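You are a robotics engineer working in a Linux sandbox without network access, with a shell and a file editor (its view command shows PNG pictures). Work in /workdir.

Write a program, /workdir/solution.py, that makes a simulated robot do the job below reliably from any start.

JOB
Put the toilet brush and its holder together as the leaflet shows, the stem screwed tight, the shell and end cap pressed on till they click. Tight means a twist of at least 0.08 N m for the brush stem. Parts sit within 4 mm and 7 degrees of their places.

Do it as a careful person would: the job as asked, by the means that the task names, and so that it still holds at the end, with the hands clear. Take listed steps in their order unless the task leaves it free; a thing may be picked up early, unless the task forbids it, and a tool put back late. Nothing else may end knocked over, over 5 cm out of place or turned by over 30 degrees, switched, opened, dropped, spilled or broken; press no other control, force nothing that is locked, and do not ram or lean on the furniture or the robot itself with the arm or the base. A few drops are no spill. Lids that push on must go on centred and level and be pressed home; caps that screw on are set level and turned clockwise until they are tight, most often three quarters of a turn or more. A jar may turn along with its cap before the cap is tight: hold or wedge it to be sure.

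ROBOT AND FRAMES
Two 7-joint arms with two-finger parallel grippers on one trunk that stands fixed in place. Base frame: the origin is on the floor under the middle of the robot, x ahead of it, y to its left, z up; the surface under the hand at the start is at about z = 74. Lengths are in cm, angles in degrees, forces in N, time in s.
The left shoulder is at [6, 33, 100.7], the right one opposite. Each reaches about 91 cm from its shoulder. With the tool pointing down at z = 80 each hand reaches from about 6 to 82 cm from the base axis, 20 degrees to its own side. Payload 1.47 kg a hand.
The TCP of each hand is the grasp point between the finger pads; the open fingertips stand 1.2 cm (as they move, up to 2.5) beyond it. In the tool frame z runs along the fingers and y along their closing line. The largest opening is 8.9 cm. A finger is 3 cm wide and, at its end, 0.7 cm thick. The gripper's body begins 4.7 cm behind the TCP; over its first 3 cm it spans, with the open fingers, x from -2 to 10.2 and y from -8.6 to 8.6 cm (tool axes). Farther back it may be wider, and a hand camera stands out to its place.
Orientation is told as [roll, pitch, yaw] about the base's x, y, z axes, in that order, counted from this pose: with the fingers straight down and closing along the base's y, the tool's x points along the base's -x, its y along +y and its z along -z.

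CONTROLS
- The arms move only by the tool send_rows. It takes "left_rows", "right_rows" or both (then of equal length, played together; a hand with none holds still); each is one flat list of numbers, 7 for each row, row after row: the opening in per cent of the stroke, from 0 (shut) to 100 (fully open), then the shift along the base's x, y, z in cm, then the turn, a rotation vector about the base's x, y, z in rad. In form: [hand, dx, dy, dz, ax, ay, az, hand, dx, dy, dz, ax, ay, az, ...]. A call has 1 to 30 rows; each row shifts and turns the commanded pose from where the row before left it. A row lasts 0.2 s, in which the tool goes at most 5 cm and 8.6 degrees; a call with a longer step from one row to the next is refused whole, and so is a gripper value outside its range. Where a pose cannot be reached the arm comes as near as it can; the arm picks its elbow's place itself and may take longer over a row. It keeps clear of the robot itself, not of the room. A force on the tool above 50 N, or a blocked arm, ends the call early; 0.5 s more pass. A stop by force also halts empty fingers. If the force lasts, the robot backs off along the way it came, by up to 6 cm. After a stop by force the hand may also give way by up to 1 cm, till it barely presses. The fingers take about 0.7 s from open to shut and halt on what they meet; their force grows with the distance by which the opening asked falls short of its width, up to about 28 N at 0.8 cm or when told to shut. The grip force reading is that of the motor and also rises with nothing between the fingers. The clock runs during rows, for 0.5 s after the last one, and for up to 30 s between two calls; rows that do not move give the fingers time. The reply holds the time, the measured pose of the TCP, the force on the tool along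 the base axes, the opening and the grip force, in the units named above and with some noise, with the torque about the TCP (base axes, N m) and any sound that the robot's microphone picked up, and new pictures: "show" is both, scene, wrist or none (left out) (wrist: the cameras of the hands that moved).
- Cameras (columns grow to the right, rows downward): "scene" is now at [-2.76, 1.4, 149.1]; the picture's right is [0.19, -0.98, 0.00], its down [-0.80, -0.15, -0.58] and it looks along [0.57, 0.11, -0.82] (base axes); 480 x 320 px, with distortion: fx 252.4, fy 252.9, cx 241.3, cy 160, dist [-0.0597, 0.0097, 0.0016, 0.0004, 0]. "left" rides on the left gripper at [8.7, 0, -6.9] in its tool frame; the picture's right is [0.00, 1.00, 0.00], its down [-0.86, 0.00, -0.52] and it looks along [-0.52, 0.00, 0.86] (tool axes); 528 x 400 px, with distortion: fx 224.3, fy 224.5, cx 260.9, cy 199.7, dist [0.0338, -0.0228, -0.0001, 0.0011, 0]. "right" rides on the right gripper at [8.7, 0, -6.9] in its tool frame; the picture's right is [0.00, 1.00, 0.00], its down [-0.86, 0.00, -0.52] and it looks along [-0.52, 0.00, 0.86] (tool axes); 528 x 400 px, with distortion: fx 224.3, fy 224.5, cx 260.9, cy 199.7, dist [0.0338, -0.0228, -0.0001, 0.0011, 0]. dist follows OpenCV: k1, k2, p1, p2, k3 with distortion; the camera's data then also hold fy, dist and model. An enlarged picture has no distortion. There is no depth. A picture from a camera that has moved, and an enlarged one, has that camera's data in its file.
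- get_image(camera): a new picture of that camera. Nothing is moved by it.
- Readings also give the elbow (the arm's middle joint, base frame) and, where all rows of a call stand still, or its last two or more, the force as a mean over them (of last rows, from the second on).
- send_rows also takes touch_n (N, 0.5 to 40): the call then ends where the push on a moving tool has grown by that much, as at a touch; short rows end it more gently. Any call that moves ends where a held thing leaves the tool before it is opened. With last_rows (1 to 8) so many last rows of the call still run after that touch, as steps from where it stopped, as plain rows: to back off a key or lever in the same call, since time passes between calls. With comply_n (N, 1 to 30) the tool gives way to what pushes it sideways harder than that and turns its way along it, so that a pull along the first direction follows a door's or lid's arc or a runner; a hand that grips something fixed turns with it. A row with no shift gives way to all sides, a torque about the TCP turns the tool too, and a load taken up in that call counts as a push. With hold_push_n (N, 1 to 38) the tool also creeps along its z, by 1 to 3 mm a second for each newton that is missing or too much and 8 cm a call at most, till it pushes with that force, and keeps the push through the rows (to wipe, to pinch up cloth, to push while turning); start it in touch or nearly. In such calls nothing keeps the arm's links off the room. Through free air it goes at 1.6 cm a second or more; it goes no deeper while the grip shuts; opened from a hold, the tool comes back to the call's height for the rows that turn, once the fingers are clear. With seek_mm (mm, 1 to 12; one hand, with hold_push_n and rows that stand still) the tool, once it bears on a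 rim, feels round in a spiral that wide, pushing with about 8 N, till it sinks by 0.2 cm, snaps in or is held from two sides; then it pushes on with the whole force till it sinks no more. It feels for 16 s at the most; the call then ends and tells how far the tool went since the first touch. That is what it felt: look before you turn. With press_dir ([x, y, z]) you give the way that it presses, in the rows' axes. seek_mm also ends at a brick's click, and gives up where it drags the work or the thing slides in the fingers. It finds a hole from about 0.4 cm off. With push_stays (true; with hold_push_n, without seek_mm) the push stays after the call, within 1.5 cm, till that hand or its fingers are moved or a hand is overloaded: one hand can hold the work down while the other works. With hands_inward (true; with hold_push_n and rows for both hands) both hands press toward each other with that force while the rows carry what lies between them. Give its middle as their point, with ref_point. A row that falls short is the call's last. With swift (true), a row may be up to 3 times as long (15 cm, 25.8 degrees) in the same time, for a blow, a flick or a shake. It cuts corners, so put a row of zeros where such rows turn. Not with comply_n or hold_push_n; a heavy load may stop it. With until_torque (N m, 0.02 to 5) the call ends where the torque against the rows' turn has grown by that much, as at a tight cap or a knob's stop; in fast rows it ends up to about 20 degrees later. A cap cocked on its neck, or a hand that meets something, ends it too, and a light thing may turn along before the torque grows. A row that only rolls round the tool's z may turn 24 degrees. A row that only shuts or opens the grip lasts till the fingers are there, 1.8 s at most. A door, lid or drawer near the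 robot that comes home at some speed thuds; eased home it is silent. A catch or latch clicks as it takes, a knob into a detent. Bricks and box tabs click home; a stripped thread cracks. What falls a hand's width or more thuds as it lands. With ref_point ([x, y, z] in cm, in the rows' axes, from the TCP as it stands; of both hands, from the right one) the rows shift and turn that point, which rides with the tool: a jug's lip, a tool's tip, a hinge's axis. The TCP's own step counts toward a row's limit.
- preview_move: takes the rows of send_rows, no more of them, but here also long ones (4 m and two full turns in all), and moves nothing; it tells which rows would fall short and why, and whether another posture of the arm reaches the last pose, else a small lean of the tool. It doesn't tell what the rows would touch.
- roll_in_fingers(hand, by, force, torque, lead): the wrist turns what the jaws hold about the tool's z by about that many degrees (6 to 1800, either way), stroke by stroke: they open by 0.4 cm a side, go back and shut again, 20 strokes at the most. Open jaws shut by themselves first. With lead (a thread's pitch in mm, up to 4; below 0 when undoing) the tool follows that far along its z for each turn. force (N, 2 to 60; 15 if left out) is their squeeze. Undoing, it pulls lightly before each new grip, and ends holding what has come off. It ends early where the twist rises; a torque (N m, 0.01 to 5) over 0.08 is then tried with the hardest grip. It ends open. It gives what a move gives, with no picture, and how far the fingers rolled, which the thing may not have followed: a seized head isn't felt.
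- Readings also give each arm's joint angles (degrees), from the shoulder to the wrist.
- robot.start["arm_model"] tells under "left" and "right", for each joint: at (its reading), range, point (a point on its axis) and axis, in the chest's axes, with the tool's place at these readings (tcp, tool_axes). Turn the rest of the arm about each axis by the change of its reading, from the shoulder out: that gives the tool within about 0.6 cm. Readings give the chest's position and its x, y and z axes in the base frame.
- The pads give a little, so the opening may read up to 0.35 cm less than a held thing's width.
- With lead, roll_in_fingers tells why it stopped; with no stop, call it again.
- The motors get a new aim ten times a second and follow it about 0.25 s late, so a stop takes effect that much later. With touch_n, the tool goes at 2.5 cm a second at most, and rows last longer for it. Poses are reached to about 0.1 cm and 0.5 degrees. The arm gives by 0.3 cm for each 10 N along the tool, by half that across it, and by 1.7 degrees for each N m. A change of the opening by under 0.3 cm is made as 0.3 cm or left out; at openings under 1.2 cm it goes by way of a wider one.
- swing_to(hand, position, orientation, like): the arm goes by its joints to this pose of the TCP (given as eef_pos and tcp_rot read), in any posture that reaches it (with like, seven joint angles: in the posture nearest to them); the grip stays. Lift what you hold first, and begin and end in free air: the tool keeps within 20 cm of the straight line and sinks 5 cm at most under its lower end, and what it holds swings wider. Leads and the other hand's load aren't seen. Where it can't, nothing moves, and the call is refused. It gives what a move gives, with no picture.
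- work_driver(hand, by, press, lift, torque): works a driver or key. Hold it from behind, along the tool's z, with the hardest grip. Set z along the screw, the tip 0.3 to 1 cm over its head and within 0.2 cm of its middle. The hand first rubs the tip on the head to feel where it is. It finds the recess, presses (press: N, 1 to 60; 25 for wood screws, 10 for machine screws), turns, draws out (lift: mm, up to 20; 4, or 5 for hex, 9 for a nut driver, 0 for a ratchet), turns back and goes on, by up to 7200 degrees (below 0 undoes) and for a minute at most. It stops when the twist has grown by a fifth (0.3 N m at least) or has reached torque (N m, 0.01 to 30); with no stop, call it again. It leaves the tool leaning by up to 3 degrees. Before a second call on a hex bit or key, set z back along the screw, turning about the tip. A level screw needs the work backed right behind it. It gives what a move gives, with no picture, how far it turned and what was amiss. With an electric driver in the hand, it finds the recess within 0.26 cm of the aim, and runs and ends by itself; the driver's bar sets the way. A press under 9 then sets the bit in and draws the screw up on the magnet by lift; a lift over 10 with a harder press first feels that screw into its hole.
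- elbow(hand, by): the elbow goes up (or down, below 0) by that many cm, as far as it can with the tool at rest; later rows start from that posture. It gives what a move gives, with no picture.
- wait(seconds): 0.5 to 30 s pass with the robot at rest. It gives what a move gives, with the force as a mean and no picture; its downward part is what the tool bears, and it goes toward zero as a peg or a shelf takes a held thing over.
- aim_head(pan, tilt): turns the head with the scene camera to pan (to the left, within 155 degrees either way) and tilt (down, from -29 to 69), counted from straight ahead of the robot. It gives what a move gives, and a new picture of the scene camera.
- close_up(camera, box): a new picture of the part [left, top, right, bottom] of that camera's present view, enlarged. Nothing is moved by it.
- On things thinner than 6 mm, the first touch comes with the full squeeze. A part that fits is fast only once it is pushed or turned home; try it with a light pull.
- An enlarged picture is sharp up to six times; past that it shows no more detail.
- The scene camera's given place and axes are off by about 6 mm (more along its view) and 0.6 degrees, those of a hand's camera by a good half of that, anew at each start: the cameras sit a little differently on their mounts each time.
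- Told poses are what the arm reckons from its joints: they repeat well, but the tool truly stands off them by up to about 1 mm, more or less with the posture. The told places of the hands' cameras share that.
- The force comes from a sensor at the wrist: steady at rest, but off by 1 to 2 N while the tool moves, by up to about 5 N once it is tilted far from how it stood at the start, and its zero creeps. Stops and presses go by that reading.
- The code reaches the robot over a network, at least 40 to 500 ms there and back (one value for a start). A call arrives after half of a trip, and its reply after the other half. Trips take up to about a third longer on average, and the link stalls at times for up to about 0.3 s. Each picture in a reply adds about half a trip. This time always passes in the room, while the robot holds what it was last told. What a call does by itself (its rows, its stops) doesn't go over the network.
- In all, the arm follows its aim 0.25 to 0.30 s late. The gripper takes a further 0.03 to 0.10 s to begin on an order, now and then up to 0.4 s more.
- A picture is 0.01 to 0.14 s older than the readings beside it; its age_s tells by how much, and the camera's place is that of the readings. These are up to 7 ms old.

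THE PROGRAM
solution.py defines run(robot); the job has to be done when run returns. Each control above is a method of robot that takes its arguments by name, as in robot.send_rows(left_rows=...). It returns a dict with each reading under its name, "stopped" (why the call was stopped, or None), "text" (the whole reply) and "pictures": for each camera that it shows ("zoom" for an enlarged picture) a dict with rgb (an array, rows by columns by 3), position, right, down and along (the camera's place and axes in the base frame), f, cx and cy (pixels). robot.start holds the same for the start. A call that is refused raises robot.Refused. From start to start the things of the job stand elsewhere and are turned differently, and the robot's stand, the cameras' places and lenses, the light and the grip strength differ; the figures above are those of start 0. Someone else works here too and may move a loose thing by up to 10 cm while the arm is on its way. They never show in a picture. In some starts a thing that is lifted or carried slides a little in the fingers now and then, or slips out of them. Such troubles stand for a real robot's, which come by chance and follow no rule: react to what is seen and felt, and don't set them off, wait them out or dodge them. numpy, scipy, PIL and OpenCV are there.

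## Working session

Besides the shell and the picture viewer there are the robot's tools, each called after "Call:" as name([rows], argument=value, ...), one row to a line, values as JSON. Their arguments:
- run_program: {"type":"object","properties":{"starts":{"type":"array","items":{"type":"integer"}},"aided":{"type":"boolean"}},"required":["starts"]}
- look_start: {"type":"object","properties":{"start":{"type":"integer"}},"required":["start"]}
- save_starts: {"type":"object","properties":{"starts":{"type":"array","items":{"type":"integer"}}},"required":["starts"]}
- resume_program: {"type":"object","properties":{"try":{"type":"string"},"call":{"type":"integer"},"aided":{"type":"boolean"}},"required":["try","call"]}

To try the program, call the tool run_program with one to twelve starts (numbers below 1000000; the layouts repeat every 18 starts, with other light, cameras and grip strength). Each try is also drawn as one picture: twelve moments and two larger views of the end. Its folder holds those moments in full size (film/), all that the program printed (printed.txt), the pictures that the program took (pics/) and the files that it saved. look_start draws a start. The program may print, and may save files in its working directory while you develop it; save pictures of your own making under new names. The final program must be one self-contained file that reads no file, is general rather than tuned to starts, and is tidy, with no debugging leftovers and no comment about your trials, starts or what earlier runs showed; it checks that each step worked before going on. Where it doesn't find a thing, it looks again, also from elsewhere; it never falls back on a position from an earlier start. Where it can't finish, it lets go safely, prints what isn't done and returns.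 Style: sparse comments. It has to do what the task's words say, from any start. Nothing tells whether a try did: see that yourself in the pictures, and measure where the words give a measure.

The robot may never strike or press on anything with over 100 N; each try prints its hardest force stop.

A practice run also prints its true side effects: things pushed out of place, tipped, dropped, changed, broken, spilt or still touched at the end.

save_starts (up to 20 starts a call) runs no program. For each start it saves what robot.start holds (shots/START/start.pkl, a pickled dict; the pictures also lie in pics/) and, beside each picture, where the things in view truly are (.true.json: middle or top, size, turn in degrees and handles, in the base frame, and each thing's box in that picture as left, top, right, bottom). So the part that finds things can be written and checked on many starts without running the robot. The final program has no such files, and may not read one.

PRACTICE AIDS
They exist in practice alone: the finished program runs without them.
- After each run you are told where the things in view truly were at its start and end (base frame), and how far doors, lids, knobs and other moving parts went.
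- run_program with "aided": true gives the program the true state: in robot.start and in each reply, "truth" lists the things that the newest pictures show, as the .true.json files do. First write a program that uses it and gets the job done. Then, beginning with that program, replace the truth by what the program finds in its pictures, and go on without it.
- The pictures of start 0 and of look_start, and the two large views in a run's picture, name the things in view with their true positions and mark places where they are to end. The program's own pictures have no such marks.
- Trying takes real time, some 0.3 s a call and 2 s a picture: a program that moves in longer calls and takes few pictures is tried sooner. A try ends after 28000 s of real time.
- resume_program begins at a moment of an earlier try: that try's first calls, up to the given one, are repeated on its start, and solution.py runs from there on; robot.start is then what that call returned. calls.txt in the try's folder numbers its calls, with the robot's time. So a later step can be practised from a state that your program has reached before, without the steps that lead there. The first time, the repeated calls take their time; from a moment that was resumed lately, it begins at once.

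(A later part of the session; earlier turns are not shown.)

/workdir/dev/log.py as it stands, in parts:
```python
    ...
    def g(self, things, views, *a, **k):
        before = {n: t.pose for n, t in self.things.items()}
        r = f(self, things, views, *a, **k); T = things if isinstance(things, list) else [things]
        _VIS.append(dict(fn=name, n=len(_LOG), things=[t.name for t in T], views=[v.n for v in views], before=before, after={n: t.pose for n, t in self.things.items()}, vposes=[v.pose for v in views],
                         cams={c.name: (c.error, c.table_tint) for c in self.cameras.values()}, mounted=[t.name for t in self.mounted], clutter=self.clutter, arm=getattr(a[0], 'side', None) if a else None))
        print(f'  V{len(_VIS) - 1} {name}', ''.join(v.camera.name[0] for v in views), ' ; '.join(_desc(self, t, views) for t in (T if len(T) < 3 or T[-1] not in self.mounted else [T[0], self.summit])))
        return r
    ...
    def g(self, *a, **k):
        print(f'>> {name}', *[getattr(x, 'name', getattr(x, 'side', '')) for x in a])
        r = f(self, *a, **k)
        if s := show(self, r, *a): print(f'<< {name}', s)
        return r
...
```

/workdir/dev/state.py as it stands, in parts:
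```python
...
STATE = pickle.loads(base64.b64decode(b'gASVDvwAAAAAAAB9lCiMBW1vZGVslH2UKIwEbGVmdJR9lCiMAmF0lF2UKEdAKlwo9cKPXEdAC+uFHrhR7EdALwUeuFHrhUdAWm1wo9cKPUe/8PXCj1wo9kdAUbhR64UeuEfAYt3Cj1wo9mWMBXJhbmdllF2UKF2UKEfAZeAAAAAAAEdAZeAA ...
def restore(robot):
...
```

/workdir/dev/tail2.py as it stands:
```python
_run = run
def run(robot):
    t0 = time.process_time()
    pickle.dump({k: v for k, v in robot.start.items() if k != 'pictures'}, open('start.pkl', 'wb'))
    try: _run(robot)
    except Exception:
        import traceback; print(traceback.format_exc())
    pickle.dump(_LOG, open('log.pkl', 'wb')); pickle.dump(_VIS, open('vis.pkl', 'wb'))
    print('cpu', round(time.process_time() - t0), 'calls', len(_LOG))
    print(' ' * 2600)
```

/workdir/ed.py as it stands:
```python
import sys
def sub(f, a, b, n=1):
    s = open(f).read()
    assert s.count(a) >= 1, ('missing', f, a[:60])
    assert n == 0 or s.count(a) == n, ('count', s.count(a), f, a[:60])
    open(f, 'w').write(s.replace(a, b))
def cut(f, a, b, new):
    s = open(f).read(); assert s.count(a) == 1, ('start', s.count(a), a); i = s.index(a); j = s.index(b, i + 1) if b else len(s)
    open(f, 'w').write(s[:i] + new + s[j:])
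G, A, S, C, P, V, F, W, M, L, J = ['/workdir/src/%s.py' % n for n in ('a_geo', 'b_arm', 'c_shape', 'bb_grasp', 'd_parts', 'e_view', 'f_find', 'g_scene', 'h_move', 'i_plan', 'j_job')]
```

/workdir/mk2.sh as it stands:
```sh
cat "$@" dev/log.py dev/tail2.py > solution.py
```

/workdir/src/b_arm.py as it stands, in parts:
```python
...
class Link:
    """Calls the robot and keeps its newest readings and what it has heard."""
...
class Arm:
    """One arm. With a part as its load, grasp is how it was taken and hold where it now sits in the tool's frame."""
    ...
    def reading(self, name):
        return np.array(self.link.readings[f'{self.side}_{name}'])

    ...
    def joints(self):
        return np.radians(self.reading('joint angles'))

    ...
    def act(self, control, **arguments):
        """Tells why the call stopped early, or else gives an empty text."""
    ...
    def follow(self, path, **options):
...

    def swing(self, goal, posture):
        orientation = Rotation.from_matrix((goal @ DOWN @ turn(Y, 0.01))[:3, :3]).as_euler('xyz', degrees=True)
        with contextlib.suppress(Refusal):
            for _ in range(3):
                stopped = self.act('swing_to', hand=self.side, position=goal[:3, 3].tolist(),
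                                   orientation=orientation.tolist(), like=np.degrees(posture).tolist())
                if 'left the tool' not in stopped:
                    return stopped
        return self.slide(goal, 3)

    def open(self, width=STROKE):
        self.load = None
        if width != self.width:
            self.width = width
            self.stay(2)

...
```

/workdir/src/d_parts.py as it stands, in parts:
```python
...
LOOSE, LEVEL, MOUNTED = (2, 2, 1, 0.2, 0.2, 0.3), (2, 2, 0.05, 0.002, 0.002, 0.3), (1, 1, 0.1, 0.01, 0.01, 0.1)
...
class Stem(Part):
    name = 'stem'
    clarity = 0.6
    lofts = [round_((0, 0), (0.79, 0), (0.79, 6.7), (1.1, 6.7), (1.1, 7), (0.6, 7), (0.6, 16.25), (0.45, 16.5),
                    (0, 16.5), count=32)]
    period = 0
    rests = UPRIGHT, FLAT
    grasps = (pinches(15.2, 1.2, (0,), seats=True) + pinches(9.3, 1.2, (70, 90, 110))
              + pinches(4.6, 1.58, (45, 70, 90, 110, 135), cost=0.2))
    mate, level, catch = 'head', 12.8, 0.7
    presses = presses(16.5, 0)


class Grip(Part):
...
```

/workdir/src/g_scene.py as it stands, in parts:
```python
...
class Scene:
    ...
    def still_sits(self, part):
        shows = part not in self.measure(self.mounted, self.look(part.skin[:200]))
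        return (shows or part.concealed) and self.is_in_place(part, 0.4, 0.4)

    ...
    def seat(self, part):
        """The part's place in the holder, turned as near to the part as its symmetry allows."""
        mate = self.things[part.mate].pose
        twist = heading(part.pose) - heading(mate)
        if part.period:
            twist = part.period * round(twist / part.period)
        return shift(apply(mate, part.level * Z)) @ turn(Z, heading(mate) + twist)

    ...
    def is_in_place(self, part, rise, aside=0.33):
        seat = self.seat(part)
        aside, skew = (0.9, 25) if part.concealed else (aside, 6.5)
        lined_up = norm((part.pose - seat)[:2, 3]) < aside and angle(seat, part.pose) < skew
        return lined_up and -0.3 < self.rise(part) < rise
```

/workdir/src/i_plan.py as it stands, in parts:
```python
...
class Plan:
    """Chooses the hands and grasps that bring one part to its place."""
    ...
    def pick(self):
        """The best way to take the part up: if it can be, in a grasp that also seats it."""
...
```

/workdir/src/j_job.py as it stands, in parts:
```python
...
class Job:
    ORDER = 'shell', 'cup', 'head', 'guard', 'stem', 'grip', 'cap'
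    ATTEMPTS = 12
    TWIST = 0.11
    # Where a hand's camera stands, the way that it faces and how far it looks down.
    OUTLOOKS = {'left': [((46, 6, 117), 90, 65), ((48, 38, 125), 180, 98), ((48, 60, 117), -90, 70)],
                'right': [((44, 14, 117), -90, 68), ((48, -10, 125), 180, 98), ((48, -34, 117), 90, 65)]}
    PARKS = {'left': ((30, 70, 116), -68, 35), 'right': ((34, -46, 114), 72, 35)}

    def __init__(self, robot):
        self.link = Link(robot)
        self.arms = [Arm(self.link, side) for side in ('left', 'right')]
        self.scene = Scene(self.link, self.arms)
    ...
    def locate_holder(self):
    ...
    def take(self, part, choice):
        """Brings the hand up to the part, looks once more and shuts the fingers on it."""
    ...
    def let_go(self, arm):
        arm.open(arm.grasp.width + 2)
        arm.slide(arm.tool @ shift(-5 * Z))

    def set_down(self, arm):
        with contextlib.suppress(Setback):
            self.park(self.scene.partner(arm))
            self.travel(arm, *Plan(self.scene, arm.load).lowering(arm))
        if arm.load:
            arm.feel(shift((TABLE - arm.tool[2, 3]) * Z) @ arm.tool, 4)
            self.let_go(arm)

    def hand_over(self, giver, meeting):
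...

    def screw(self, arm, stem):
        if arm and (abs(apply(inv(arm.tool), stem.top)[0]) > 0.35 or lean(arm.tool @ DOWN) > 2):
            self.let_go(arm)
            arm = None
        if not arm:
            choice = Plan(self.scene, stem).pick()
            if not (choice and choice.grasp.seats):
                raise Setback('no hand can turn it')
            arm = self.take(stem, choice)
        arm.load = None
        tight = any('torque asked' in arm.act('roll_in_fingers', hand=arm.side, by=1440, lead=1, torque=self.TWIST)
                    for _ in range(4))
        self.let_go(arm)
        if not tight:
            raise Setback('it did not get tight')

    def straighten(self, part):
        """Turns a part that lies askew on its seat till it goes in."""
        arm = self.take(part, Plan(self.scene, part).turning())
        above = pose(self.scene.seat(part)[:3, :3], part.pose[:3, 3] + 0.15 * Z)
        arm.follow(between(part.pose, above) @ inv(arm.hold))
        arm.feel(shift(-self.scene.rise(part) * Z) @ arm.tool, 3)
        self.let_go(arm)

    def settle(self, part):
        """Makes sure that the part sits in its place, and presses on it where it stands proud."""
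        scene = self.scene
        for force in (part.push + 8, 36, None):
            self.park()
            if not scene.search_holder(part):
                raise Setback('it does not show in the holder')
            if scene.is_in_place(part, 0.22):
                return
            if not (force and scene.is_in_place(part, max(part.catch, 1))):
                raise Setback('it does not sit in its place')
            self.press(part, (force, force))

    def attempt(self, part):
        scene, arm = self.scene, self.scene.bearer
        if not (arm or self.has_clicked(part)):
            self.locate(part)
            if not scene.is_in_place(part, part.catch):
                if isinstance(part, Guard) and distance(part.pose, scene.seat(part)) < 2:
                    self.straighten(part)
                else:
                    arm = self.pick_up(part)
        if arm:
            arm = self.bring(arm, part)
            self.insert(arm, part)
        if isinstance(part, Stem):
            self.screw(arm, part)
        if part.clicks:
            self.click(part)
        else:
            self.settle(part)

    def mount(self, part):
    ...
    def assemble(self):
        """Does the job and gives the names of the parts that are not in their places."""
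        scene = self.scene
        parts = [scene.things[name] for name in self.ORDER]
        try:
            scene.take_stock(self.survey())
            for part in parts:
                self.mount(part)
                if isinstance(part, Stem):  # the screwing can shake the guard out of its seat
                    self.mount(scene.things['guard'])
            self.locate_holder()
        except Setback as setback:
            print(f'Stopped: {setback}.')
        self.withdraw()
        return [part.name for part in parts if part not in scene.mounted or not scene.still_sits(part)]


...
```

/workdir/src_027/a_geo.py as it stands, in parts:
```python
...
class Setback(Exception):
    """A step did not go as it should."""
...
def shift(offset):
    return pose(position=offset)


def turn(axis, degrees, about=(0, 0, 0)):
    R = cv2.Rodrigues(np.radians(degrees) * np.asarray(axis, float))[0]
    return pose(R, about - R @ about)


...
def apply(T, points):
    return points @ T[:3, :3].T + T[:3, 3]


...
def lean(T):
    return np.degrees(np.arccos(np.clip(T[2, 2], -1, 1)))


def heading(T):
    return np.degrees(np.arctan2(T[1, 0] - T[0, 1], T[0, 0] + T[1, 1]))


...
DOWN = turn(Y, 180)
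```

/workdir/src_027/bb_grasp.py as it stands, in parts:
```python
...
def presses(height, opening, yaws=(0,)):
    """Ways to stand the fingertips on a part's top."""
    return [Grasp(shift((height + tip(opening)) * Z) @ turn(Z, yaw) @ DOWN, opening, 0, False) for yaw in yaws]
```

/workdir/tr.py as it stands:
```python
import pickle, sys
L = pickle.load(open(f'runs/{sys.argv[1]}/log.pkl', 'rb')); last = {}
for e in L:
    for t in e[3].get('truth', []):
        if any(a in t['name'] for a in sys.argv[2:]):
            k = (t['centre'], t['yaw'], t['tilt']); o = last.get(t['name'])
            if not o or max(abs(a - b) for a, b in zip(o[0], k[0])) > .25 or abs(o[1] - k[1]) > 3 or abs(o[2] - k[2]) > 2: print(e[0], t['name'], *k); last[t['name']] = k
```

```bash
cd /workdir; grep -v " pic " runs/032_start17/printed.txt | sed "s/[][(),']//g; s/{[^}]*}//" | cut -c1-200 | head -48
```

```text
 #1 t594 roll R  50.2 8.85 106.23 0.4 -0.1 139.9 F -0.3 0.6 0.4 op 1.87 fingers rolled: 990.0 | strokes: 7
     foot 50.0 8.8 74.9 176.0 0 p cup 50.0 8.8 81.7 175.0 0  head 50.0 8.8 84.2 -7.0 0 guard 50.0 8.9 87.0 -4.0 0  stem 50.0 8.8 98.3 48.0 0 -0.09 -0.04 -0.01 84.0
 #3 t596 send8 R  50.25 8.86 106.2 -0.5 0.0 -46.2 F 0.2 0.6 0.4 op 1.87 
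 #4 t597 send2 R  50.24 8.85 106.24 -0.4 0.0 -46.6 F -0.4 0.8 1.6 op 1.21 
     foot 50.0 8.8 74.9 176.0 0 p cup 50.0 8.8 81.7 175.0 0  head 50.0 8.8 84.2 -6.0 0 guard 50.0 8.9 87.0 -4.0 0  stem 50.1 9.0 98.3 48.0 1 -0.07 -0.05 0.0 -83.0
 #6 t599 send5 R  50.22 8.87 106.25 -0.5 -0.1 -56.7 F 0.2 0.6 0.1 op 1.21 
     foot 50.0 8.8 74.9 176.0 0 p cup 50.0 8.8 81.7 175.0 0  head 50.0 8.9 84.2 -7.0 0 guard 50.0 8.9 87.0 -4.0 0  stem 50.1 9.0 98.3 38.0 0 -0.09 -0.1 0.01 -74.0
 #8 t601 send5 R  50.17 8.88 106.23 -0.4 -0.2 -66.7 F 0.0 0.5 0.0 op 1.21 
     foot 50.0 8.8 74.9 176.0 0 p cup 50.0 8.8 81.7 175.0 0  head 50.0 8.9 84.2 -7.0 1 guard 50.0 8.9 87.0 -4.0 0  stem 50.1 9.0 98.3 28.0 1 -0.11 -0.03 0.01 -64.0
 #10 t603 send5 R  50.2 8.82 106.2 -0.4 -0.2 -76.5 F -0.2 0.5 0.2 op 1.21 
     foot 50.0 8.8 74.9 176.0 0 p cup 50.0 8.8 81.7 175.0 0  head 50.0 8.9 84.2 -7.0 1 guard 50.0 8.9 87.0 -4.0 0  stem 50.1 8.9 98.3 18.0 1 -0.06 -0.02 0.02 -55.0
 #12 t605 send5 R  50.18 8.82 106.19 -0.4 -0.3 -86.4 F -0.2 0.7 0.2 op 1.21 
     foot 50.0 8.8 74.9 176.0 0 p cup 50.0 8.8 81.7 175.0 0  head 50.0 8.9 84.2 -7.0 1 guard 50.0 8.9 87.0 -4.0 0  stem 50.1 9.0 98.3 8.0 1 -0.12 -0.04 0.01 -45.0
 #14 t606 send5 R  50.21 8.87 106.23 -0.4 -0.4 -96.6 F -0.2 0.3 0.3 op 1.21 
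     foot 50.0 8.8 74.9 176.0 0 p cup 50.0 8.8 81.7 175.0 0  head 50.0 8.9 84.2 -7.0 1 guard 50.0 8.9 87.0 -4.0 0  stem 50.2 9.0 98.3 -2.0 1 -0.17 -0.05 0.02 -35.0
 #16 t608 send5 R  50.19 8.82 106.21 -0.3 -0.4 -106.6 F -0.4 0.8 0.3 op 1.21 
     foot 50.0 8.8 74.9 176.0 0 p cup 50.0 8.8 81.7 175.0 0  head 50.0 8.9 84.2 -7.0 1 guard 50.0 8.9 87.0 -4.0 0  stem 50.2 8.9 98.3 -12.0 1 -0.02 -0.02 0.02 -26.0
 #18 t610 send5 R  50.19 8.85 106.21 -0.3 -0.5 -116.7 F -0.4 0.6 0.4 op 1.21 
     foot 50.0 8.8 74.9 176.0 0 p cup 50.0 8.8 81.7 175.0 0  head 50.1 8.9 84.2 -7.0 1 guard 50.0 8.9 87.0 -4.0 0  stem 50.2 9.0 98.3 -22.0 1 -0.11 -0.05 0.05 -16.0
 #20 t612 send5 R  50.19 8.82 106.21 -0.2 -0.6 -126.2 F -0.3 0.6 0.4 op 1.21 
     foot 50.0 8.8 74.9 176.0 0 p cup 50.0 8.8 81.7 174.0 0  head 50.1 8.8 84.2 -8.0 1 guard 49.9 8.8 87.0 -5.0 0  stem 50.2 8.9 98.3 -31.0 1 -0.11 -0.06 0.09 -7.0
 #22 t614 send5 R  50.2 8.94 106.22 0.1 -0.6 -136.4 F -0.3 0.5 0.3 op 1.17 
     foot 50.0 8.8 74.9 176.0 0 p cup 50.0 8.8 81.7 174.0 0  head 50.1 8.8 84.2 -8.0 1 guard 50.0 8.8 87.0 -5.0 0  stem 50.2 8.9 98.3 -34.0 1 -0.04 0.03 0.11 3.0
 #24 t615 send5 R  50.2 8.82 106.23 0.0 -0.3 -146.3 F -0.1 0.5 0.3 op 1.17 
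     foot 50.0 8.8 74.9 176.0 0 p cup 50.0 8.8 81.7 174.0 0  head 50.1 8.8 84.2 -8.0 1 guard 50.0 8.8 87.0 -5.0 0  stem 50.2 8.9 98.3 -40.0 1 -0.08 0.01 0.13 12.0
 #26 t617 send5 R  50.2 8.83 106.23 0.0 -0.3 -146.3 F -0.3 0.5 0.3 op 1.17 
     foot 50.0 8.8 74.9 176.0 0 p cup 50.0 8.8 81.7 174.0 0  head 50.1 8.8 84.2 -8.0 1 guard 50.0 8.8 87.0 -5.0 0  stem 50.2 8.9 98.3 -40.0 1 -0.08 -0.01 0.12 12.0
 #28 t619 send4 R  50.25 8.84 106.23 0.0 -0.5 -142.6 F -0.2 0.5 0.3 op 1.17 
     foot 50.0 8.8 74.9 176.0 0 p cup 50.0 8.7 81.7 175.0 0  head 50.1 8.7 84.2 -5.0 1 guard 50.0 8.8 87.0 -5.0 0  stem 50.3 8.9 98.3 -37.0 1 -0.06 -0.03 -0.03 9.0
 #30 t620 send4 R  50.25 8.84 106.23 0.0 -0.4 -138.6 F -0.2 0.4 0.5 op 1.17 
     foot 50.0 8.8 74.9 176.0 0 p cup 50.0 8.7 81.7 177.0 0  head 50.1 8.8 84.2 -1.0 1 guard 50.0 8.8 87.0 -3.0 0  stem 50.3 8.9 98.3 -33.0 1 -0.06 -0.03 -0.03 5.0
 #32 t622 send4 R  50.29 8.83 106.24 -0.1 -0.3 -134.9 F -0.3 0.7 0.2 op 1.17 
     foot 50.0 8.8 74.9 176.0 0 p cup 50.0 8.8 81.7 178.0 0  head 50.1 8.8 84.2 1.0 1 guard 50.0 8.8 87.0 -1.0 0  stem 50.3 8.9 98.3 -31.0 1 -0.09 -0.03 -0.14 2.0
 #34 t623 send2 R  50.28 8.83 106.24 -0.1 -0.3 -134.4 F -0.2 0.7 0.2 op 2.09 
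     foot 50.0 8.8 74.9 176.0 0 p cup 50.0 8.8 81.7 178.0 0  head 50.0 8.8 84.2 0.0 0 guard 50.0 8.8 87.0 -1.0 0  stem 50.0 8.8 98.3 -31.0 0 -0.1 -0.03 0.0 1.0
cpu 0 calls 35
                                                                                                                                                                                                        
```

```bash
cd /workdir && cat > /tmp/e.py <<'EOF'
from ed import *
sub(A, """    def swing(self, goal, posture):""", """    def roll(self, degrees, step, lead=0, **options):
        \"\"\"Turns the tool about its z, and follows a thread of that lead.\"\"\"
        angles = np.linspace(0, degrees, 2 + int(abs(degrees) / step))[1:]
        return self.follow([self.tool @ turn(Z, a) @ shift(lead * a / 360 * Z) for a in angles], **options)

    def swing(self, goal, posture):""")
cut(J, "        arm.load = None\n        tight = any(", "        self.let_go(arm)\n        if not tight", """        tight = any(self.stroke(arm) >= self.TIGHT for _ in range(10))
""")
sub(J, """    def screw(self, arm, stem):""", """    def stroke(self, arm):
        \"\"\"Turns the stem as far as the wrist goes or till it is tight, opens the fingers and gives the twist.\"\"\"
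        if arm.width:
            arm.roll(-115 - np.degrees(arm.joints[6]), 20)
        arm.load, rest = None, arm.reading('wrist_torque')[2]
        arm.open(0)
        arm.roll(115 - np.degrees(arm.joints[6]), 8, Stem.lead, until_torque=self.TIGHT + 0.01)
        twist = arm.reading('wrist_torque')[2] - rest
        arm.roll(-3, 1)  # if it is let go under strain, the holder springs back
        arm.open(arm.grasp.width + 1)
        return twist

    def screw(self, arm, stem):""")
sub(J, "    TWIST = 0.11\n", "    TIGHT = 0.095\n")
sub(P, """    presses = presses(16.5, 0)
""", """    presses = presses(16.5, 0)
    lead = 0.1
""")
sub(J, "arm.load, rest = None, arm.reading('wrist_torque')[2]", "rest = arm.reading('wrist_torque')[2]")
EOF
PYTHONPATH=. python3 /tmp/e.py; grep -n "def screw" -A18 src/j_job.py
cat > dev/x13.py <<'EOF'
def run(robot):
    job = restore(robot); sc = job.scene; stem = sc.things['stem']; link = job.link
    arm = job.arms[1]; arm.width = 0; arm.grasp = stem.grasps[0]
    def tell():
        r = link('close_up', camera='left', box=[190, 130, 350, 290])
        T = {t['name']: t for t in r['truth']}
        print('  T ', [(t['name'][-5:], t['centre'], t['yaw'], t['tilt']) for t in r['truth'] if t['name'] in ('holder foot', 'splash guard', 'brush head', 'brush stem')], link.readings.get('right_wrist_torque'), np.degrees(arm.joints[6]).round())
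        return T['splash guard']['centre'][2] > 87.3
    for i in range(14):
        print('  W', round(job.stroke(arm), 2), end='')
        if tell(): break
    else:
        roll = arm.roll; arm.roll = lambda d, *a, **k: d == -3 or roll(d, *a, **k); print('  W no unwinding')
        for i in range(14):
            print('  W', round(job.stroke(arm), 2), end='')
            if tell(): break
    job.let_go(arm)
    stem.pose = sc.seat(stem)
    job.locate_holder(); job.settle(stem); stem.freedom = MOUNTED; sc.mounted.append(stem)
    job.mount(sc.things['guard'])
    print([(t.name, sc.still_sits(t)) for t in sc.mounted[1:]])
EOF
bash mk2.sh src/*.py dev/state.py dev/x13.py
```

```text
241:    def screw(self, arm, stem):
242-        if arm and (abs(apply(inv(arm.tool), stem.top)[0]) > 0.35 or lean(arm.tool @ DOWN) > 2):
243-            self.let_go(arm)
244-            arm = None
245-        if not arm:
246-            choice = Plan(self.scene, stem).pick()
247-            if not (choice and choice.grasp.seats):
248-                raise Setback('no hand can turn it')
249-            arm = self.take(stem, choice)
250-        tight = any(self.stroke(arm) >= self.TIGHT for _ in range(10))
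251-        self.let_go(arm)
252-        if not tight:
253-            raise Setback('it did not get tight')
254-
255-    def straighten(self, part):
256-        """Turns a part that lies askew on its seat till it goes in."""
257-        arm = self.take(part, Plan(self.scene, part).turning())
258-        above = pose(self.scene.seat(part)[:3, :3], part.pose[:3, 3] + 0.15 * Z)
259-        arm.follow(between(part.pose, above) @ inv(arm.hold))
```

Call:
resume_program(try="027_start17", call=446, aided=true)

```text
start 17: the program ran to its end; ended at 621 s after 80 calls; force stops 0; side effects: none; picture: runs/033_start17/film.png
truly, at the start (base frame, cm): holder foot middle [50.3, 8.9, 74.9], turned 172.0 degrees; drip cup middle [48.1, 36.0, 79.6], turned 144.0 degrees; brush head middle [57.1, -0.7, 80.9], turned -72.0 degrees; splash guard middle [35.4, 21.8, 75.2], turned -10.0 degrees; handle grip middle [66.5, -21.1, 78.2], turned 48.0 degrees; holder shell middle [52.3, 23.8, 76.9], turned -7.0 degrees; brush stem middle [51.3, -27.0, 83.0], turned -88.0 degrees; end cap middle [33.0, -2.9, 75.0], turned -2.0 degrees; brush parts board middle [41.0, -21.9, 75.6], turned -88.0 degrees; cistern block box middle [56.0, -38.5, 78.1], turned -86.0 degrees; brush leaflet middle [73.9, 9.2, 87.3], turned -100.0 degrees; cistern block box middle [65.0, -38.0, 78.1], turned -96.0 degrees; yellow display tray left inner wall middle [60.5, -48.1, 74.1], turned to 0.0 degrees (shut 90.0, open 0.0); yellow display tray left front ear middle [51.1, -53.9, 74.1], turned to 0.0 degrees (shut 90.0, open 0.0); yellow display tray left wall top middle [60.5, -51.0, 74.1], turned to 0.0 degrees (shut 90.0, open 0.0); holder parts board middle [43.5,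 41.0, 74.5], turned -90.0 degrees
truly, at the end (base frame, cm): holder foot middle [50.6, 9.1, 74.9], turned 176.0 degrees; drip cup middle [50.6, 9.0, 81.7], turned 174.0 degrees; brush head middle [50.6, 9.0, 84.2], turned -4.0 degrees; splash guard middle [50.6, 9.0, 87.0], turned -4.0 degrees; handle grip middle [66.5, -21.1, 78.2], turned 48.0 degrees; holder shell middle [50.6, 9.1, 80.1], turned -4.0 degrees; brush stem middle [50.6, 9.0, 98.4], turned 125.0 degrees; end cap middle [33.0, -2.9, 75.0], turned -2.0 degrees; cistern block box middle [56.0, -38.5, 78.1], turned -86.0 degrees; brush parts board middle [41.0, -21.9, 75.6], turned -88.0 degrees; bleach ticket middle [48.6, 72.2, 77.1], turned -90.0 degrees; toilet cleaner ticket middle [53.4, 72.2, 77.1], turned -90.0 degrees; small toilet cleaner bottle middle [61.5, 65.1, 82.9], turned 78.0 degrees; cistern block box middle [65.0, -38.0, 78.1], turned -96.0 degrees; yellow display tray left front ear middle [51.1, -53.9, 74.1], turned to 0.0 degrees (shut 90.0, open 0.0); small floor cleaner bottle middle [61.6, 74.0, 82.9], turned -100.0 degrees
truly, parts that move: yellow display tray left inner wall turns from 90 (shut) to 0 (open) degrees: 0 at the start, 0 to 0 on the way, 0 at the end; yellow display tray left front ear turns from 90 (shut) to 0 (open) degrees: 0 at the start, 0 to 0 on the way, 0 at the end; yellow display tray left wall top turns from 90 (shut) to 0 (open) degrees: 0 at the start, 0 to 0 on the way, 0 at the end
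```

```bash
cd /workdir; grep "^  W\|until_torque" runs/033_start17/printed.txt | sed "s/[][(),']//g; s/{[^}]*}//" | cut -c1-170 | awk '!/send/ || NR<14' | head -48;  grep -v "^ #\|^  W" runs/033_start17/printed.txt | cut -c1-200 | head -30
```

```text
 #2 t541 send16 R  50.24 8.93 106.47 0.0 0.0 108.7 F -0.2 0.7 0.7 op 1.21 
  W 0.01 #5 pic close_up left
 #8 t555 send28 R  50.29 8.92 106.42 -0.2 0.2 112.6 F -0.1 0.6 0.4 op 1.17 
  W 0.0 #11 pic close_up left
 #14 t568 send28 R  50.28 8.87 106.43 -0.5 -0.1 112.8 F 0.1 0.4 0.4 op 1.21 
  W 0.02 #17 pic close_up left
  T  [(' foot', [50.3, 8.9, 74.9], 173.0, 0), (' head', [50.3, 8.8, 84.2], -7.0, 0), ('guard', [50.4, 8.9, 87.0], -7.0, 0), (' stem', [50.3, 8.8, 98.5], -161.0, 0)] [-0.09, -0.02, 0.0] 108.0
  T  [(' foot', [50.3, 8.9, 74.9], 173.0, 0), (' head', [50.4, 8.9, 84.2], -9.0, 0), ('guard', [50.4, 8.9, 87.0], -9.0, 0), (' stem', [50.4, 9.0, 98.5], -21.0, 0)] [-0.09, -0.04, 0.0] 105.0
  T  [(' foot', [50.6, 9.1, 74.9], 176.0, 0), (' head', [50.6, 9.0, 84.2], -4.0, 0), ('guard', [50.5, 8.9, 87.7], 37.0, 0), (' stem', [50.6, 9.0, 98.4], 125.0, 0)] [-0.08, 0.0, 0.0] 104.0
  V0 measure lrs foot [50.64  9.04 74.97] l0 e1.04/1.08 err[ 0.  -0.1  0.1] ; head [50.57  8.99 84.32] l0 e0.67/0.84 err[-0.  -0.   0.1]
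  V1 measure lrs stem [50.52  8.92 98.46] l0 e1.12/1.15 err[-0.1 -0.1  0.1] ; head [50.5   8.95 84.38] l0 e0.89/1.18 err[-0.1 -0.   0.2]
>> attempt guard
  V2 measure lrs foot [50.61  9.   74.98] l0 e1.04/1.08 err[ 0.  -0.1  0.1] ; stem [50.55  8.94 98.43] l0 e1.10/1.33 err[-0.1 -0.1  0. ]
  V3 measure lrs grip [ 66.39 -21.2   78.39] l0 e1.10/1.13 err[-0.1 -0.1  0.2] ; cap [33.02 -3.02 75.07] l0 e1.01/1.04 err[ 0.  -0.1  0.1]
  V4 measure lrs guard [50.64  9.04 87.09] l0 e0.24/0.25 err[ 0.1  0.1 -0.6]
  V5 measure lrs guard [50.46  8.81 87.77] l0 e1.00/1.03 err[-0.  -0.1  0.1] ; stem [50.53  8.92 98.4 ] l0 e1.09/1.12 err[-0.1 -0.1  0. ]
>> take guard 
  V6 measure lrs guard [50.62  8.8  87.84] l0 e1.02/1.05 err[ 0.1 -0.1  0.1]
<< take left c1.7 seatsTrue [-0.51 -0.51  3.95] [ 0.5   0.5  -0.71]
  V7 measure lrs guard [50.6   8.9  87.08] l0 e1.06/1.09 err[ 0.  -0.1  0.1] ; stem [50.56  8.92 98.41] l0 e1.09/1.12 err[-0.  -0.1  0. ]
  V8 measure lrs foot [50.62  9.01 74.97] l0 e1.03/1.07 err[ 0.  -0.1  0.1] ; stem [50.59  8.93 98.42] l0 e1.10/1.32 err[-0.  -0.1  0. ]
  V9 measure lrs foot [50.61  9.   74.98] l0 e1.03/1.07 err[ 0.  -0.1  0.1] ; stem [50.58  8.92 98.41] l0 e1.10/1.24 err[-0.  -0.1  0. ]
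  V10 measure lrs foot [50.61  9.02 74.96] l0 e1.02/1.07 err[ 0.  -0.1  0.1] ; stem [50.57  8.93 98.4 ] l0 e1.16/1.26 err[-0.  -0.1 -0. ]
  V11 measure lrs foot [50.61  9.02 74.96] l0 e0.00/0.00 err[ 0.  -0.1  0.1] ; stem [50.54  8.92 98.42] l0 e1.11/1.14 err[-0.1 -0.1  0. ]
  V12 measure lrs foot [50.58  9.03 74.99] l0 e0.95/1.07 err[-0.  -0.1  0.1] ; stem [50.53  8.94 98.42] l0 e1.17/1.24 err[-0.1 -0.1  0. ]
[('shell', np.True_), ('cup', np.True_), ('head', np.True_), ('stem', np.True_), ('guard', np.True_)]
cpu 7 calls 77
                                                                                                                                                                                                        
```

```bash
cd /workdir && cat > dev/x13.py <<'EOF'
def run(robot):
    link = Link(robot); link.readings.setdefault('arm_model', STATE['model'])
    arm = Arm(link, 'right'); arm.width = 0; last = [None]
    def tell(tag):
        r = link('close_up', camera='left', box=[190, 130, 350, 290])
        T = {t['name']: t for t in r['truth']}; f, g = T['holder foot'], T['splash guard']
        now = np.array([*f['centre'], f['yaw'] / 10, g['centre'][2], g['yaw'] / 50])
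        if last[0] is None or np.abs(now - last[0]).max() > 0.15:
            print('  T', tag, [(t['name'][-5:], t['centre'], t['yaw'], t['tilt']) for t in r['truth'] if t['name'] in ('holder foot', 'splash guard', 'brush head', 'brush stem')])
        last[0] = now
    tell('start')
    for i in range(8):
        for k in range(2):
            s = arm.roll((115 - np.degrees(arm.joints[6])) / (2 - k), 8, 0.1, until_torque=0.06); tell(f'cw {i} {k} {s}')
        for k in range(2):
            if i > 1: s = arm.roll((-115 - np.degrees(arm.joints[6])) / (2 - k), 8, 0.1, until_torque=0.06); tell(f'ccw {i} {k} {s}')
        if i < 2:
            arm.open(2.2); tell('open'); arm.roll(-115 - np.degrees(arm.joints[6]), 20); tell('back'); arm.open(0); tell('shut')
    for i in range(8):
        arm.roll(15, 8); tell('nudge'); arm.open(2.2); tell(f'open {i}'); arm.open(0); tell(f'shut {i}')
EOF
bash mk2.sh src/*.py dev/state.py dev/x13.py
```

```text
(no output)
```

Call:
resume_program(try="027_start17", call=446, aided=true)

```text
start 17: the program ran to its end; ended at 699 s after 117 calls; force stops 0; side effects: brush stem is still touched; picture: runs/034_start17/film.png
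truly, at the start (base frame, cm): holder foot middle [50.3, 8.9, 74.9], turned 172.0 degrees; drip cup middle [48.1, 36.0, 79.6], turned 144.0 degrees; brush head middle [57.1, -0.7, 80.9], turned -72.0 degrees; splash guard middle [35.4, 21.8, 75.2], turned -10.0 degrees; handle grip middle [66.5, -21.1, 78.2], turned 48.0 degrees; holder shell middle [52.3, 23.8, 76.9], turned -7.0 degrees; brush stem middle [51.3, -27.0, 83.0], turned -88.0 degrees; end cap middle [33.0, -2.9, 75.0], turned -2.0 degrees; brush parts board middle [41.0, -21.9, 75.6], turned -88.0 degrees; cistern block box middle [56.0, -38.5, 78.1], turned -86.0 degrees; brush leaflet middle [73.9, 9.2, 87.3], turned -100.0 degrees; cistern block box middle [65.0, -38.0, 78.1], turned -96.0 degrees; yellow display tray left inner wall middle [60.5, -48.1, 74.1], turned to 0.0 degrees (shut 90.0, open 0.0); yellow display tray left front ear middle [51.1, -53.9, 74.1], turned to 0.0 degrees (shut 90.0, open 0.0); yellow display tray left wall top middle [60.5, -51.0, 74.1], turned to 0.0 degrees (shut 90.0, open 0.0); holder parts board middle [43.5, 41.0, 74.5], turned -90.0 degrees
truly, at the end (base frame, cm): holder foot middle [50.3, 8.8, 74.9], turned 173.0 degrees; drip cup middle [50.3, 8.8, 81.7], turned 172.0 degrees; brush head middle [50.3, 8.8, 84.2], turned -10.0 degrees; splash guard middle [50.2, 8.8, 87.0], turned -9.0 degrees; handle grip middle [66.5, -21.1, 78.2], turned 48.0 degrees; holder shell middle [50.3, 8.8, 80.1], turned -7.0 degrees; brush stem middle [50.3, 8.8, 98.4], turned -147.0 degrees; end cap middle [33.0, -2.9, 75.0], turned -2.0 degrees; brush leaflet middle [74.2, 9.2, 87.3], turned -101.0 degrees; bleach ticket middle [48.6, 72.2, 77.1], turned -90.0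 degrees; toilet cleaner ticket middle [53.4, 72.2, 77.1], turned -90.0 degrees; small toilet cleaner bottle middle [61.5, 65.1, 82.9], turned 78.0 degrees; small floor cleaner bottle middle [61.6, 74.0, 82.9], turned -100.0 degrees; holder parts board middle [43.5, 41.0, 74.5], turned -90.0 degrees; bathroom cleaner ticket middle [48.6, 81.8, 77.1], turned -90.0 degrees
truly, parts that move: yellow display tray left inner wall turns from 90 (shut) to 0 (open) degrees: 0 at the start, 0 to 0 on the way, 0 at the end; yellow display tray left front ear turns from 90 (shut) to 0 (open) degrees: 0 at the start, 0 to 0 on the way, 0 at the end; yellow display tray left wall top turns from 90 (shut) to 0 (open) degrees: 0 at the start, 0 to 0 on the way, 0 at the end
```

```bash
cd /workdir; grep -B2 "^  T\|stopped\|heard" runs/034_start17/printed.txt | grep -v " pic " | sed "s/[][(),']//g; s/{[^}]*}//" | cut -c1-190 | head -48
```

```text
  T start  foot 50.3 8.9 74.9 173.0 0  head 50.3 9.0 84.2 -5.0 0 guard 50.4 9.0 87.0 -7.0 0  stem 50.3 9.0 98.6 -43.0 0
```

```bash
cd /workdir && python3 - <<'EOF'
s = open('dev/x13.py').read()
s = s[:s.index("    for i in range(8):\n        for k")] + """    for i in range(15):
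        d = -1 if i in (4, 5, 6, 10, 11) else 1
        if i: arm.roll(-115 * d - np.degrees(arm.joints[6]), 20); tell(f'back {i}'); arm.open(0); tell(f'shut {i}')
        s = arm.roll(16 * d, 8, 0.1); tell(f'begin {i} {s}')
        s = arm.roll(115 * d - np.degrees(arm.joints[6]), 8, 0.1, until_torque=0.1); tell(f'turn {i} {s}')
        arm.open(2.2); tell(f'open {i}')
"""
open('dev/x13.py', 'w').write(s)
EOF
bash mk2.sh src/*.py dev/state.py dev/x13.py
```

```text
(no output)
```

Call:
resume_program(try="027_start17", call=446, aided=true)

```text
start 17: the program ran to its end; ended at 721 s after 147 calls; force stops 0; side effects: none; picture: runs/035_start17/film.png
truly, at the start (base frame, cm): holder foot middle [50.3, 8.9, 74.9], turned 172.0 degrees; drip cup middle [48.1, 36.0, 79.6], turned 144.0 degrees; brush head middle [57.1, -0.7, 80.9], turned -72.0 degrees; splash guard middle [35.4, 21.8, 75.2], turned -10.0 degrees; handle grip middle [66.5, -21.1, 78.2], turned 48.0 degrees; holder shell middle [52.3, 23.8, 76.9], turned -7.0 degrees; brush stem middle [51.3, -27.0, 83.0], turned -88.0 degrees; end cap middle [33.0, -2.9, 75.0], turned -2.0 degrees; brush parts board middle [41.0, -21.9, 75.6], turned -88.0 degrees; cistern block box middle [56.0, -38.5, 78.1], turned -86.0 degrees; brush leaflet middle [73.9, 9.2, 87.3], turned -100.0 degrees; cistern block box middle [65.0, -38.0, 78.1], turned -96.0 degrees; yellow display tray left inner wall middle [60.5, -48.1, 74.1], turned to 0.0 degrees (shut 90.0, open 0.0); yellow display tray left front ear middle [51.1, -53.9, 74.1], turned to 0.0 degrees (shut 90.0, open 0.0); yellow display tray left wall top middle [60.5, -51.0, 74.1], turned to 0.0 degrees (shut 90.0, open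 0.0); holder parts board middle [43.5, 41.0, 74.5], turned -90.0 degrees
truly, at the end (base frame, cm): holder foot middle [50.0, 8.8, 74.9], turned 176.0 degrees; drip cup middle [50.0, 8.7, 81.7], turned 174.0 degrees; brush head middle [50.0, 8.7, 84.2], turned -8.0 degrees; splash guard middle [50.1, 8.8, 87.7], turned 109.0 degrees; handle grip middle [66.5, -21.1, 78.2], turned 48.0 degrees; holder shell middle [50.0, 8.8, 80.1], turned -4.0 degrees; brush stem middle [50.0, 8.7, 98.3], turned 33.0 degrees; end cap middle [33.0, -2.9, 75.0], turned -2.0 degrees; brush leaflet middle [74.2, 9.2, 87.3], turned -101.0 degrees; bleach ticket middle [48.6, 72.2, 77.1], turned -90.0 degrees; toilet cleaner ticket middle [53.4, 72.2, 77.1], turned -90.0 degrees; small toilet cleaner bottle middle [61.5, 65.1, 82.9], turned 78.0 degrees; small floor cleaner bottle middle [61.6, 74.0, 82.9], turned -100.0 degrees; holder parts board middle [43.5, 41.0, 74.5], turned -90.0 degrees; bathroom cleaner ticket middle [48.6, 81.8, 77.1], turned -90.0 degrees
truly, parts that move: yellow display tray left inner wall turns from 90 (shut) to 0 (open) degrees: 0 at the start, 0 to 0 on the way, 0 at the end; yellow display tray left front ear turns from 90 (shut) to 0 (open) degrees: 0 at the start, 0 to 0 on the way, 0 at the end; yellow display tray left wall top turns from 90 (shut) to 0 (open) degrees: 0 at the start, 0 to 0 on the way, 0 at the end
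```

```bash
cd /workdir; grep -B2 "^  T\|stopped\|heard" runs/035_start17/printed.txt | grep -v " pic " | sed "s/[][(),']//g; s/{[^}]*}//" | cut -c1-190 | head -48
```

```text
  T start  foot 50.3 8.9 74.9 173.0 0  head 50.3 9.0 84.2 -5.0 0 guard 50.4 9.0 87.0 -7.0 0  stem 50.3 9.0 98.6 -43.0 0
--
 #24 t566 send26 R  50.29 8.9 106.41 0.0 -0.2 112.8 F -0.5 0.5 0.5 op 1.21 
  T turn 2   foot 50.0 8.8 74.9 176.0 0  head 50.2 8.8 84.2 -3.0 0 guard 50.1 8.8 87.7 113.0 0  stem 50.3 8.8 98.4 112.0 0
```

```bash
cd /workdir && python3 - <<'EOF'
s = open('dev/x13.py').read()
s = s[:s.index("    for i in range(15):\n")] + """    rng = np.random.default_rng(0)
    arm.roll(115 - np.degrees(arm.joints[6]), 8, 0.1); tell('first')
    arm.open(2.2); arm.roll(-115 - np.degrees(arm.joints[6]), 20); base = arm.tool; f0 = last[0][:3].copy()
    for i in range(56):
        v = 'DCBA'[i % 4]
        arm.follow([shift(last[0][:3] - f0 + rng.normal(0, 0.06, 3) * (1, 1, 0)) @ base] * 2)
        arm.open(0); here = arm.tool
        if v == 'C': arm.follow([shift(0.35 * X) @ arm.tool])
        s = arm.roll(220, 20 if v == 'B' else 8, 0 if v == 'B' else 0.1, until_torque=0.1, **({'hold_push_n': 6} if v == 'D' else {})); tell(f'turn {i} {v} {s}')
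        if i < 4 or i % 16 == 0: last[0] = None; tell(f'state {v} {arm.reading("wrist_torque")}')
        arm.roll(-((heading(base @ DOWN) - heading(arm.tool @ DOWN)) % 360), 22); arm.open(2.2); tell(f'ccw {i} {v}')
"""
open('dev/x13.py', 'w').write(s)
EOF
bash mk2.sh src/*.py dev/state.py dev/x13.py
```

```text
(no output)
```

Call:
resume_program(try="027_start17", call=446, aided=true)

```text
start 17: the program ran to its end; ended at 1246 s after 418 calls; force stops 0; side effects: none; picture: runs/036_start17/film.png
truly, at the start (base frame, cm): holder foot middle [50.3, 8.9, 74.9], turned 172.0 degrees; drip cup middle [48.1, 36.0, 79.6], turned 144.0 degrees; brush head middle [57.1, -0.7, 80.9], turned -72.0 degrees; splash guard middle [35.4, 21.8, 75.2], turned -10.0 degrees; handle grip middle [66.5, -21.1, 78.2], turned 48.0 degrees; holder shell middle [52.3, 23.8, 76.9], turned -7.0 degrees; brush stem middle [51.3, -27.0, 83.0], turned -88.0 degrees; end cap middle [33.0, -2.9, 75.0], turned -2.0 degrees; brush parts board middle [41.0, -21.9, 75.6], turned -88.0 degrees; cistern block box middle [56.0, -38.5, 78.1], turned -86.0 degrees; brush leaflet middle [73.9, 9.2, 87.3], turned -100.0 degrees; cistern block box middle [65.0, -38.0, 78.1], turned -96.0 degrees; yellow display tray left inner wall middle [60.5, -48.1, 74.1], turned to 0.0 degrees (shut 90.0, open 0.0); yellow display tray left front ear middle [51.1, -53.9, 74.1], turned to 0.0 degrees (shut 90.0, open 0.0); yellow display tray left wall top middle [60.5, -51.0, 74.1], turned to 0.0 degrees (shut 90.0, open 0.0); holder parts board middle [43.5, 41.0, 74.5], turned -90.0 degrees
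truly, at the end (base frame, cm): holder foot middle [51.2, 8.9, 74.9], turned 173.0 degrees; drip cup middle [51.1, 8.9, 81.7], turned 174.0 degrees; brush head middle [51.0, 8.9, 84.2], turned -4.0 degrees; splash guard middle [51.1, 9.0, 87.0], turned -6.0 degrees; handle grip middle [66.5, -21.1, 78.2], turned 48.0 degrees; holder shell middle [51.2, 8.9, 80.1], turned -7.0 degrees; brush stem middle [51.0, 8.9, 98.5], turned -161.0 degrees; end cap middle [33.0, -2.9, 75.0], turned -2.0 degrees; brush leaflet middle [74.2, 9.2, 87.3], turned -101.0 degrees; bleach ticket middle [48.6, 72.2, 77.1], turned -90.0 degrees; toilet cleaner ticket middle [53.4, 72.2, 77.1], turned -90.0 degrees; small toilet cleaner bottle middle [61.5, 65.1, 82.9], turned 78.0 degrees; small floor cleaner bottle middle [61.6, 74.0, 82.9], turned -100.0 degrees; holder parts board middle [43.5, 41.0, 74.5], turned -90.0 degrees; bathroom cleaner ticket middle [48.6, 81.8, 77.1], turned -90.0 degrees
truly, parts that move: yellow display tray left inner wall turns from 90 (shut) to 0 (open) degrees: 0 at the start, 0 to 0 on the way, 0 at the end; yellow display tray left front ear turns from 90 (shut) to 0 (open) degrees: 0 at the start, 0 to 0 on the way, 0 at the end; yellow display tray left wall top turns from 90 (shut) to 0 (open) degrees: 0 at the start, 0 to 0 on the way, 0 at the end
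```

```bash
cd /workdir; grep -B2 "^  T\|stopped\|heard\|Error" runs/036_start17/printed.txt | grep -v " pic \|^--" | sed "s/[][(),']//g; s/{[^}]*}//" | cut -c1-190 | head -60
```

```text
  T start  foot 50.3 8.9 74.9 173.0 0  head 50.3 9.0 84.2 -5.0 0 guard 50.4 9.0 87.0 -7.0 0  stem 50.3 9.0 98.6 -43.0 0
  T state D -0.15 -0.02  0.01  foot 50.3 8.9 74.9 173.0 0  head 50.3 8.9 84.2 -10.0 0 guard 50.4 8.9 87.0 -7.0 0  stem 50.3 8.9 98.5 -23.0 0
  T state C -0.16 -0.02  0.01  foot 50.3 8.9 74.9 173.0 0  head 50.3 9.0 84.2 -11.0 1 guard 50.4 9.0 87.0 -9.0 0  stem 50.5 9.0 98.5 -23.0 1
 #25 t575 send12 R  50.36 9.05 106.53 -0.3 -0.7 115.2 F 1.3 1.3 -0.8 op 1.17 
  T turn 2 B   foot 51.2 8.9 74.9 173.0 0  head 50.8 8.8 84.4 -8.0 2 guard 50.9 8.8 87.3 -8.0 1  stem 50.5 9.1 98.7 -21.0 2
  T state B  0.18 -0.21  0.    foot 51.2 8.9 74.9 173.0 0  head 50.8 8.8 84.4 -8.0 2 guard 50.9 8.8 87.3 -8.0 1  stem 50.5 9.0 98.7 -21.0 2
 #29 t581 send2 R  50.33 8.95 106.52 0.9 0.4 -25.7 F -0.3 0.5 0.3 op 2.16 
  T ccw 2 B  foot 51.2 8.9 74.9 173.0 0  head 51.2 8.9 84.2 -4.0 0 guard 51.2 8.9 87.0 -5.0 0  stem 51.2 8.9 98.5 -162.0 0
  T state A -0.03 -0.14  0.02  foot 51.2 8.9 74.9 173.0 0  head 51.0 8.9 84.2 -10.0 1 guard 51.1 8.9 87.0 -8.0 0  stem 51.0 9.1 98.5 -22.0 1
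  T state D -0.16  0.06  0.02  foot 51.2 8.9 74.9 173.0 0  head 51.1 9.0 84.2 -7.0 0 guard 51.1 9.0 87.0 -6.0 0  stem 51.2 8.9 98.5 -21.0 0
  T state D -0.18  0.14  0.02  foot 51.2 8.9 74.9 173.0 0  head 51.2 8.9 84.2 -6.0 0 guard 51.2 9.0 87.0 -5.0 0  stem 51.2 8.8 98.5 -21.0 0
  T state D -0.01 -0.05  0.02  foot 51.2 8.9 74.9 173.0 0  head 51.2 8.9 84.2 -7.0 0 guard 51.2 8.9 87.0 -5.0 0  stem 51.2 8.9 98.5 -21.0 0
```

```bash
cd /workdir && cat > /tmp/e.py <<'EOF'
from ed import *
cut(A, "    def roll(self, degrees", "    def swing(self", "")
sub(P, "    lead = 0.1\n", "")
sub(J, "    TIGHT = 0.095\n", "    TWIST = 0.11\n")
sub(J, """                if isinstance(part, Stem):  # the screwing can shake the guard out of its seat
                    self.mount(scene.things['guard'])
""", "")
cut(J, "    def stroke(self, arm):", "    def straighten(self", '''    def take_by_top(self, arm, stem):
        """Gives an arm that holds the standing stem along its tool's z."""
        if arm and abs(apply(inv(arm.tool), stem.top)[0]) < 0.35 and lean(arm.tool @ DOWN) < 2:
            return arm
        if arm:
            self.let_go(arm)
        choice = Plan(self.scene, stem).pick()
        if not (choice and choice.grasp.seats):
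            raise Setback('no hand can turn it')
        return self.take(stem, choice)

    def screw(self, arm, stem):
        """Screws the stem tight, with an eye on the guard: a jolt can throw that out of its seat."""
        scene, guard = self.scene, self.scene.things['guard']
        arm.load = None
        for _ in range(6):
            tight = 'torque asked' in arm.act('roll_in_fingers', hand=arm.side, by=480, lead=1, torque=self.TWIST)
            if tight or not scene.still_sits(guard):
                break
        self.let_go(arm)
        self.locate_holder()
        stem.pose = scene.seat(stem)
        if not scene.still_sits(guard):
            self.mount(guard)
        if not tight:
            raise Setback('it is not tight yet')

''')
sub(J, "            self.screw(arm, part)\n", "            self.screw(self.take_by_top(arm, part), part)\n")
sub(J, """            if scene.is_in_place(part, 0.22):
                return
""", """            if scene.is_in_place(part, 0.22):
                part.pose = scene.seat(part) if part.concealed else part.pose
                return
""")
EOF
PYTHONPATH=. python3 /tmp/e.py; awk 'length > 120 {print FILENAME": "FNR": "$0}' src/*.py; python3 tr.py 027_start16 "brush parts" | head; sed -n '/ #7[4-9] /p;/ #8[0-4] /p' runs/027_start16/printed.txt | cut -c1-170; cat sm.sh wy.sh
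```

```text
src/b_arm.py: 224:         return self.follow(between(self.tool, goal, 0.4) + [goal] * 5, hold_push_n=force, press_dir=[0, 0, -1], **options)
src/f_find.py: 43:         scores[np.ix_((yaws - yaws[best] + 25) % (period or 1) < 50, norm(spots - spots[spot], axis=1) < 2.5 * step)] = 0
src/g_scene.py: 166:         slips = slips[np.argsort(np.abs(slips) @ (0.5, 1, 0.08))[:0 if score > CERTAIN else 12 if score > FAIR else 150]]
src/h_move.py: 16:         points = [scene.clutter, apply(partner.chain.forward(posture)[0][0], box_points(hand_boxes(partner.opening), 1))]
1 brush parts board [40.6, -15.6, 75.6] -92.0 0
83 brush parts board [40.7, -14.6, 75.6] -89.0 0
 #74 t96 send2 L  [44.08, 1.28, 90.79] [89.9, -0.2, 180.0] F [-3.3, 0.9, -2.2] op 0.36 
 #75 t97 send2 R  [37.37, -35.74, 111.2] [0.3, -23.4, 72.2] F [-0.1, 0.0, -0.1] op 8.0 
 #76 t98 swin R  [39.45, -23.74, 100.08] [54.2, -32.0, 30.8] F [0.4, -0.1, 0.0] op 8.0 
 #77 t100 swin R  [40.27, -15.91, 92.26] [90.0, 0.3, 0.0] F [-0.5, 0.1, -0.1] op 8.0 
 #78 t102 send7 R  [44.07, -14.06, 88.01] [89.9, 0.1, 0.0] F [-0.1, 0.1, -0.2] op 8.0 
 #79 pic close_up left
 #80 pic close_up right
 #81 pic close_up scene
 #82 t103 send3 R  [44.82, -15.36, 87.78] [91.1, 0.5, 2.3] F [-0.1, 0.1, -0.1] op 8.0 
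 #83 t106 send18 R {'touch_n': 6} [44.73, -12.16, 87.89] [90.9, 0.3, 1.8] F [0.0, 0.1, -0.3] op 8.0 stopped in row 10 (right hand): the force on the tool changed by as mu
 #84 t109 send11 R {'touch_n': 6} [44.55, -9.38, 87.92] [91.5, -0.1, 2.3] F [-0.1, -0.1, -0.1] op 8.0 
for d in runs/$1_*; do echo "== $d: $(grep -E '^[a-zA-Z]|Error' $d/printed.txt | cut -c1-110 | uniq -c | sed 's/^ *1 //; s/^ *//' | tr '\n' '|')"; done
# wy.sh run [n] [width]: the vision lines just before each setback
grep -v -E '^ #|^ *$|^>>' runs/$1/printed.txt | grep -B${2:-1} -E '^[a-z]+: ' | grep -v '^--' | sed 's/ measure//; s/  */ /g' | cut -c1-${3:-170}
```

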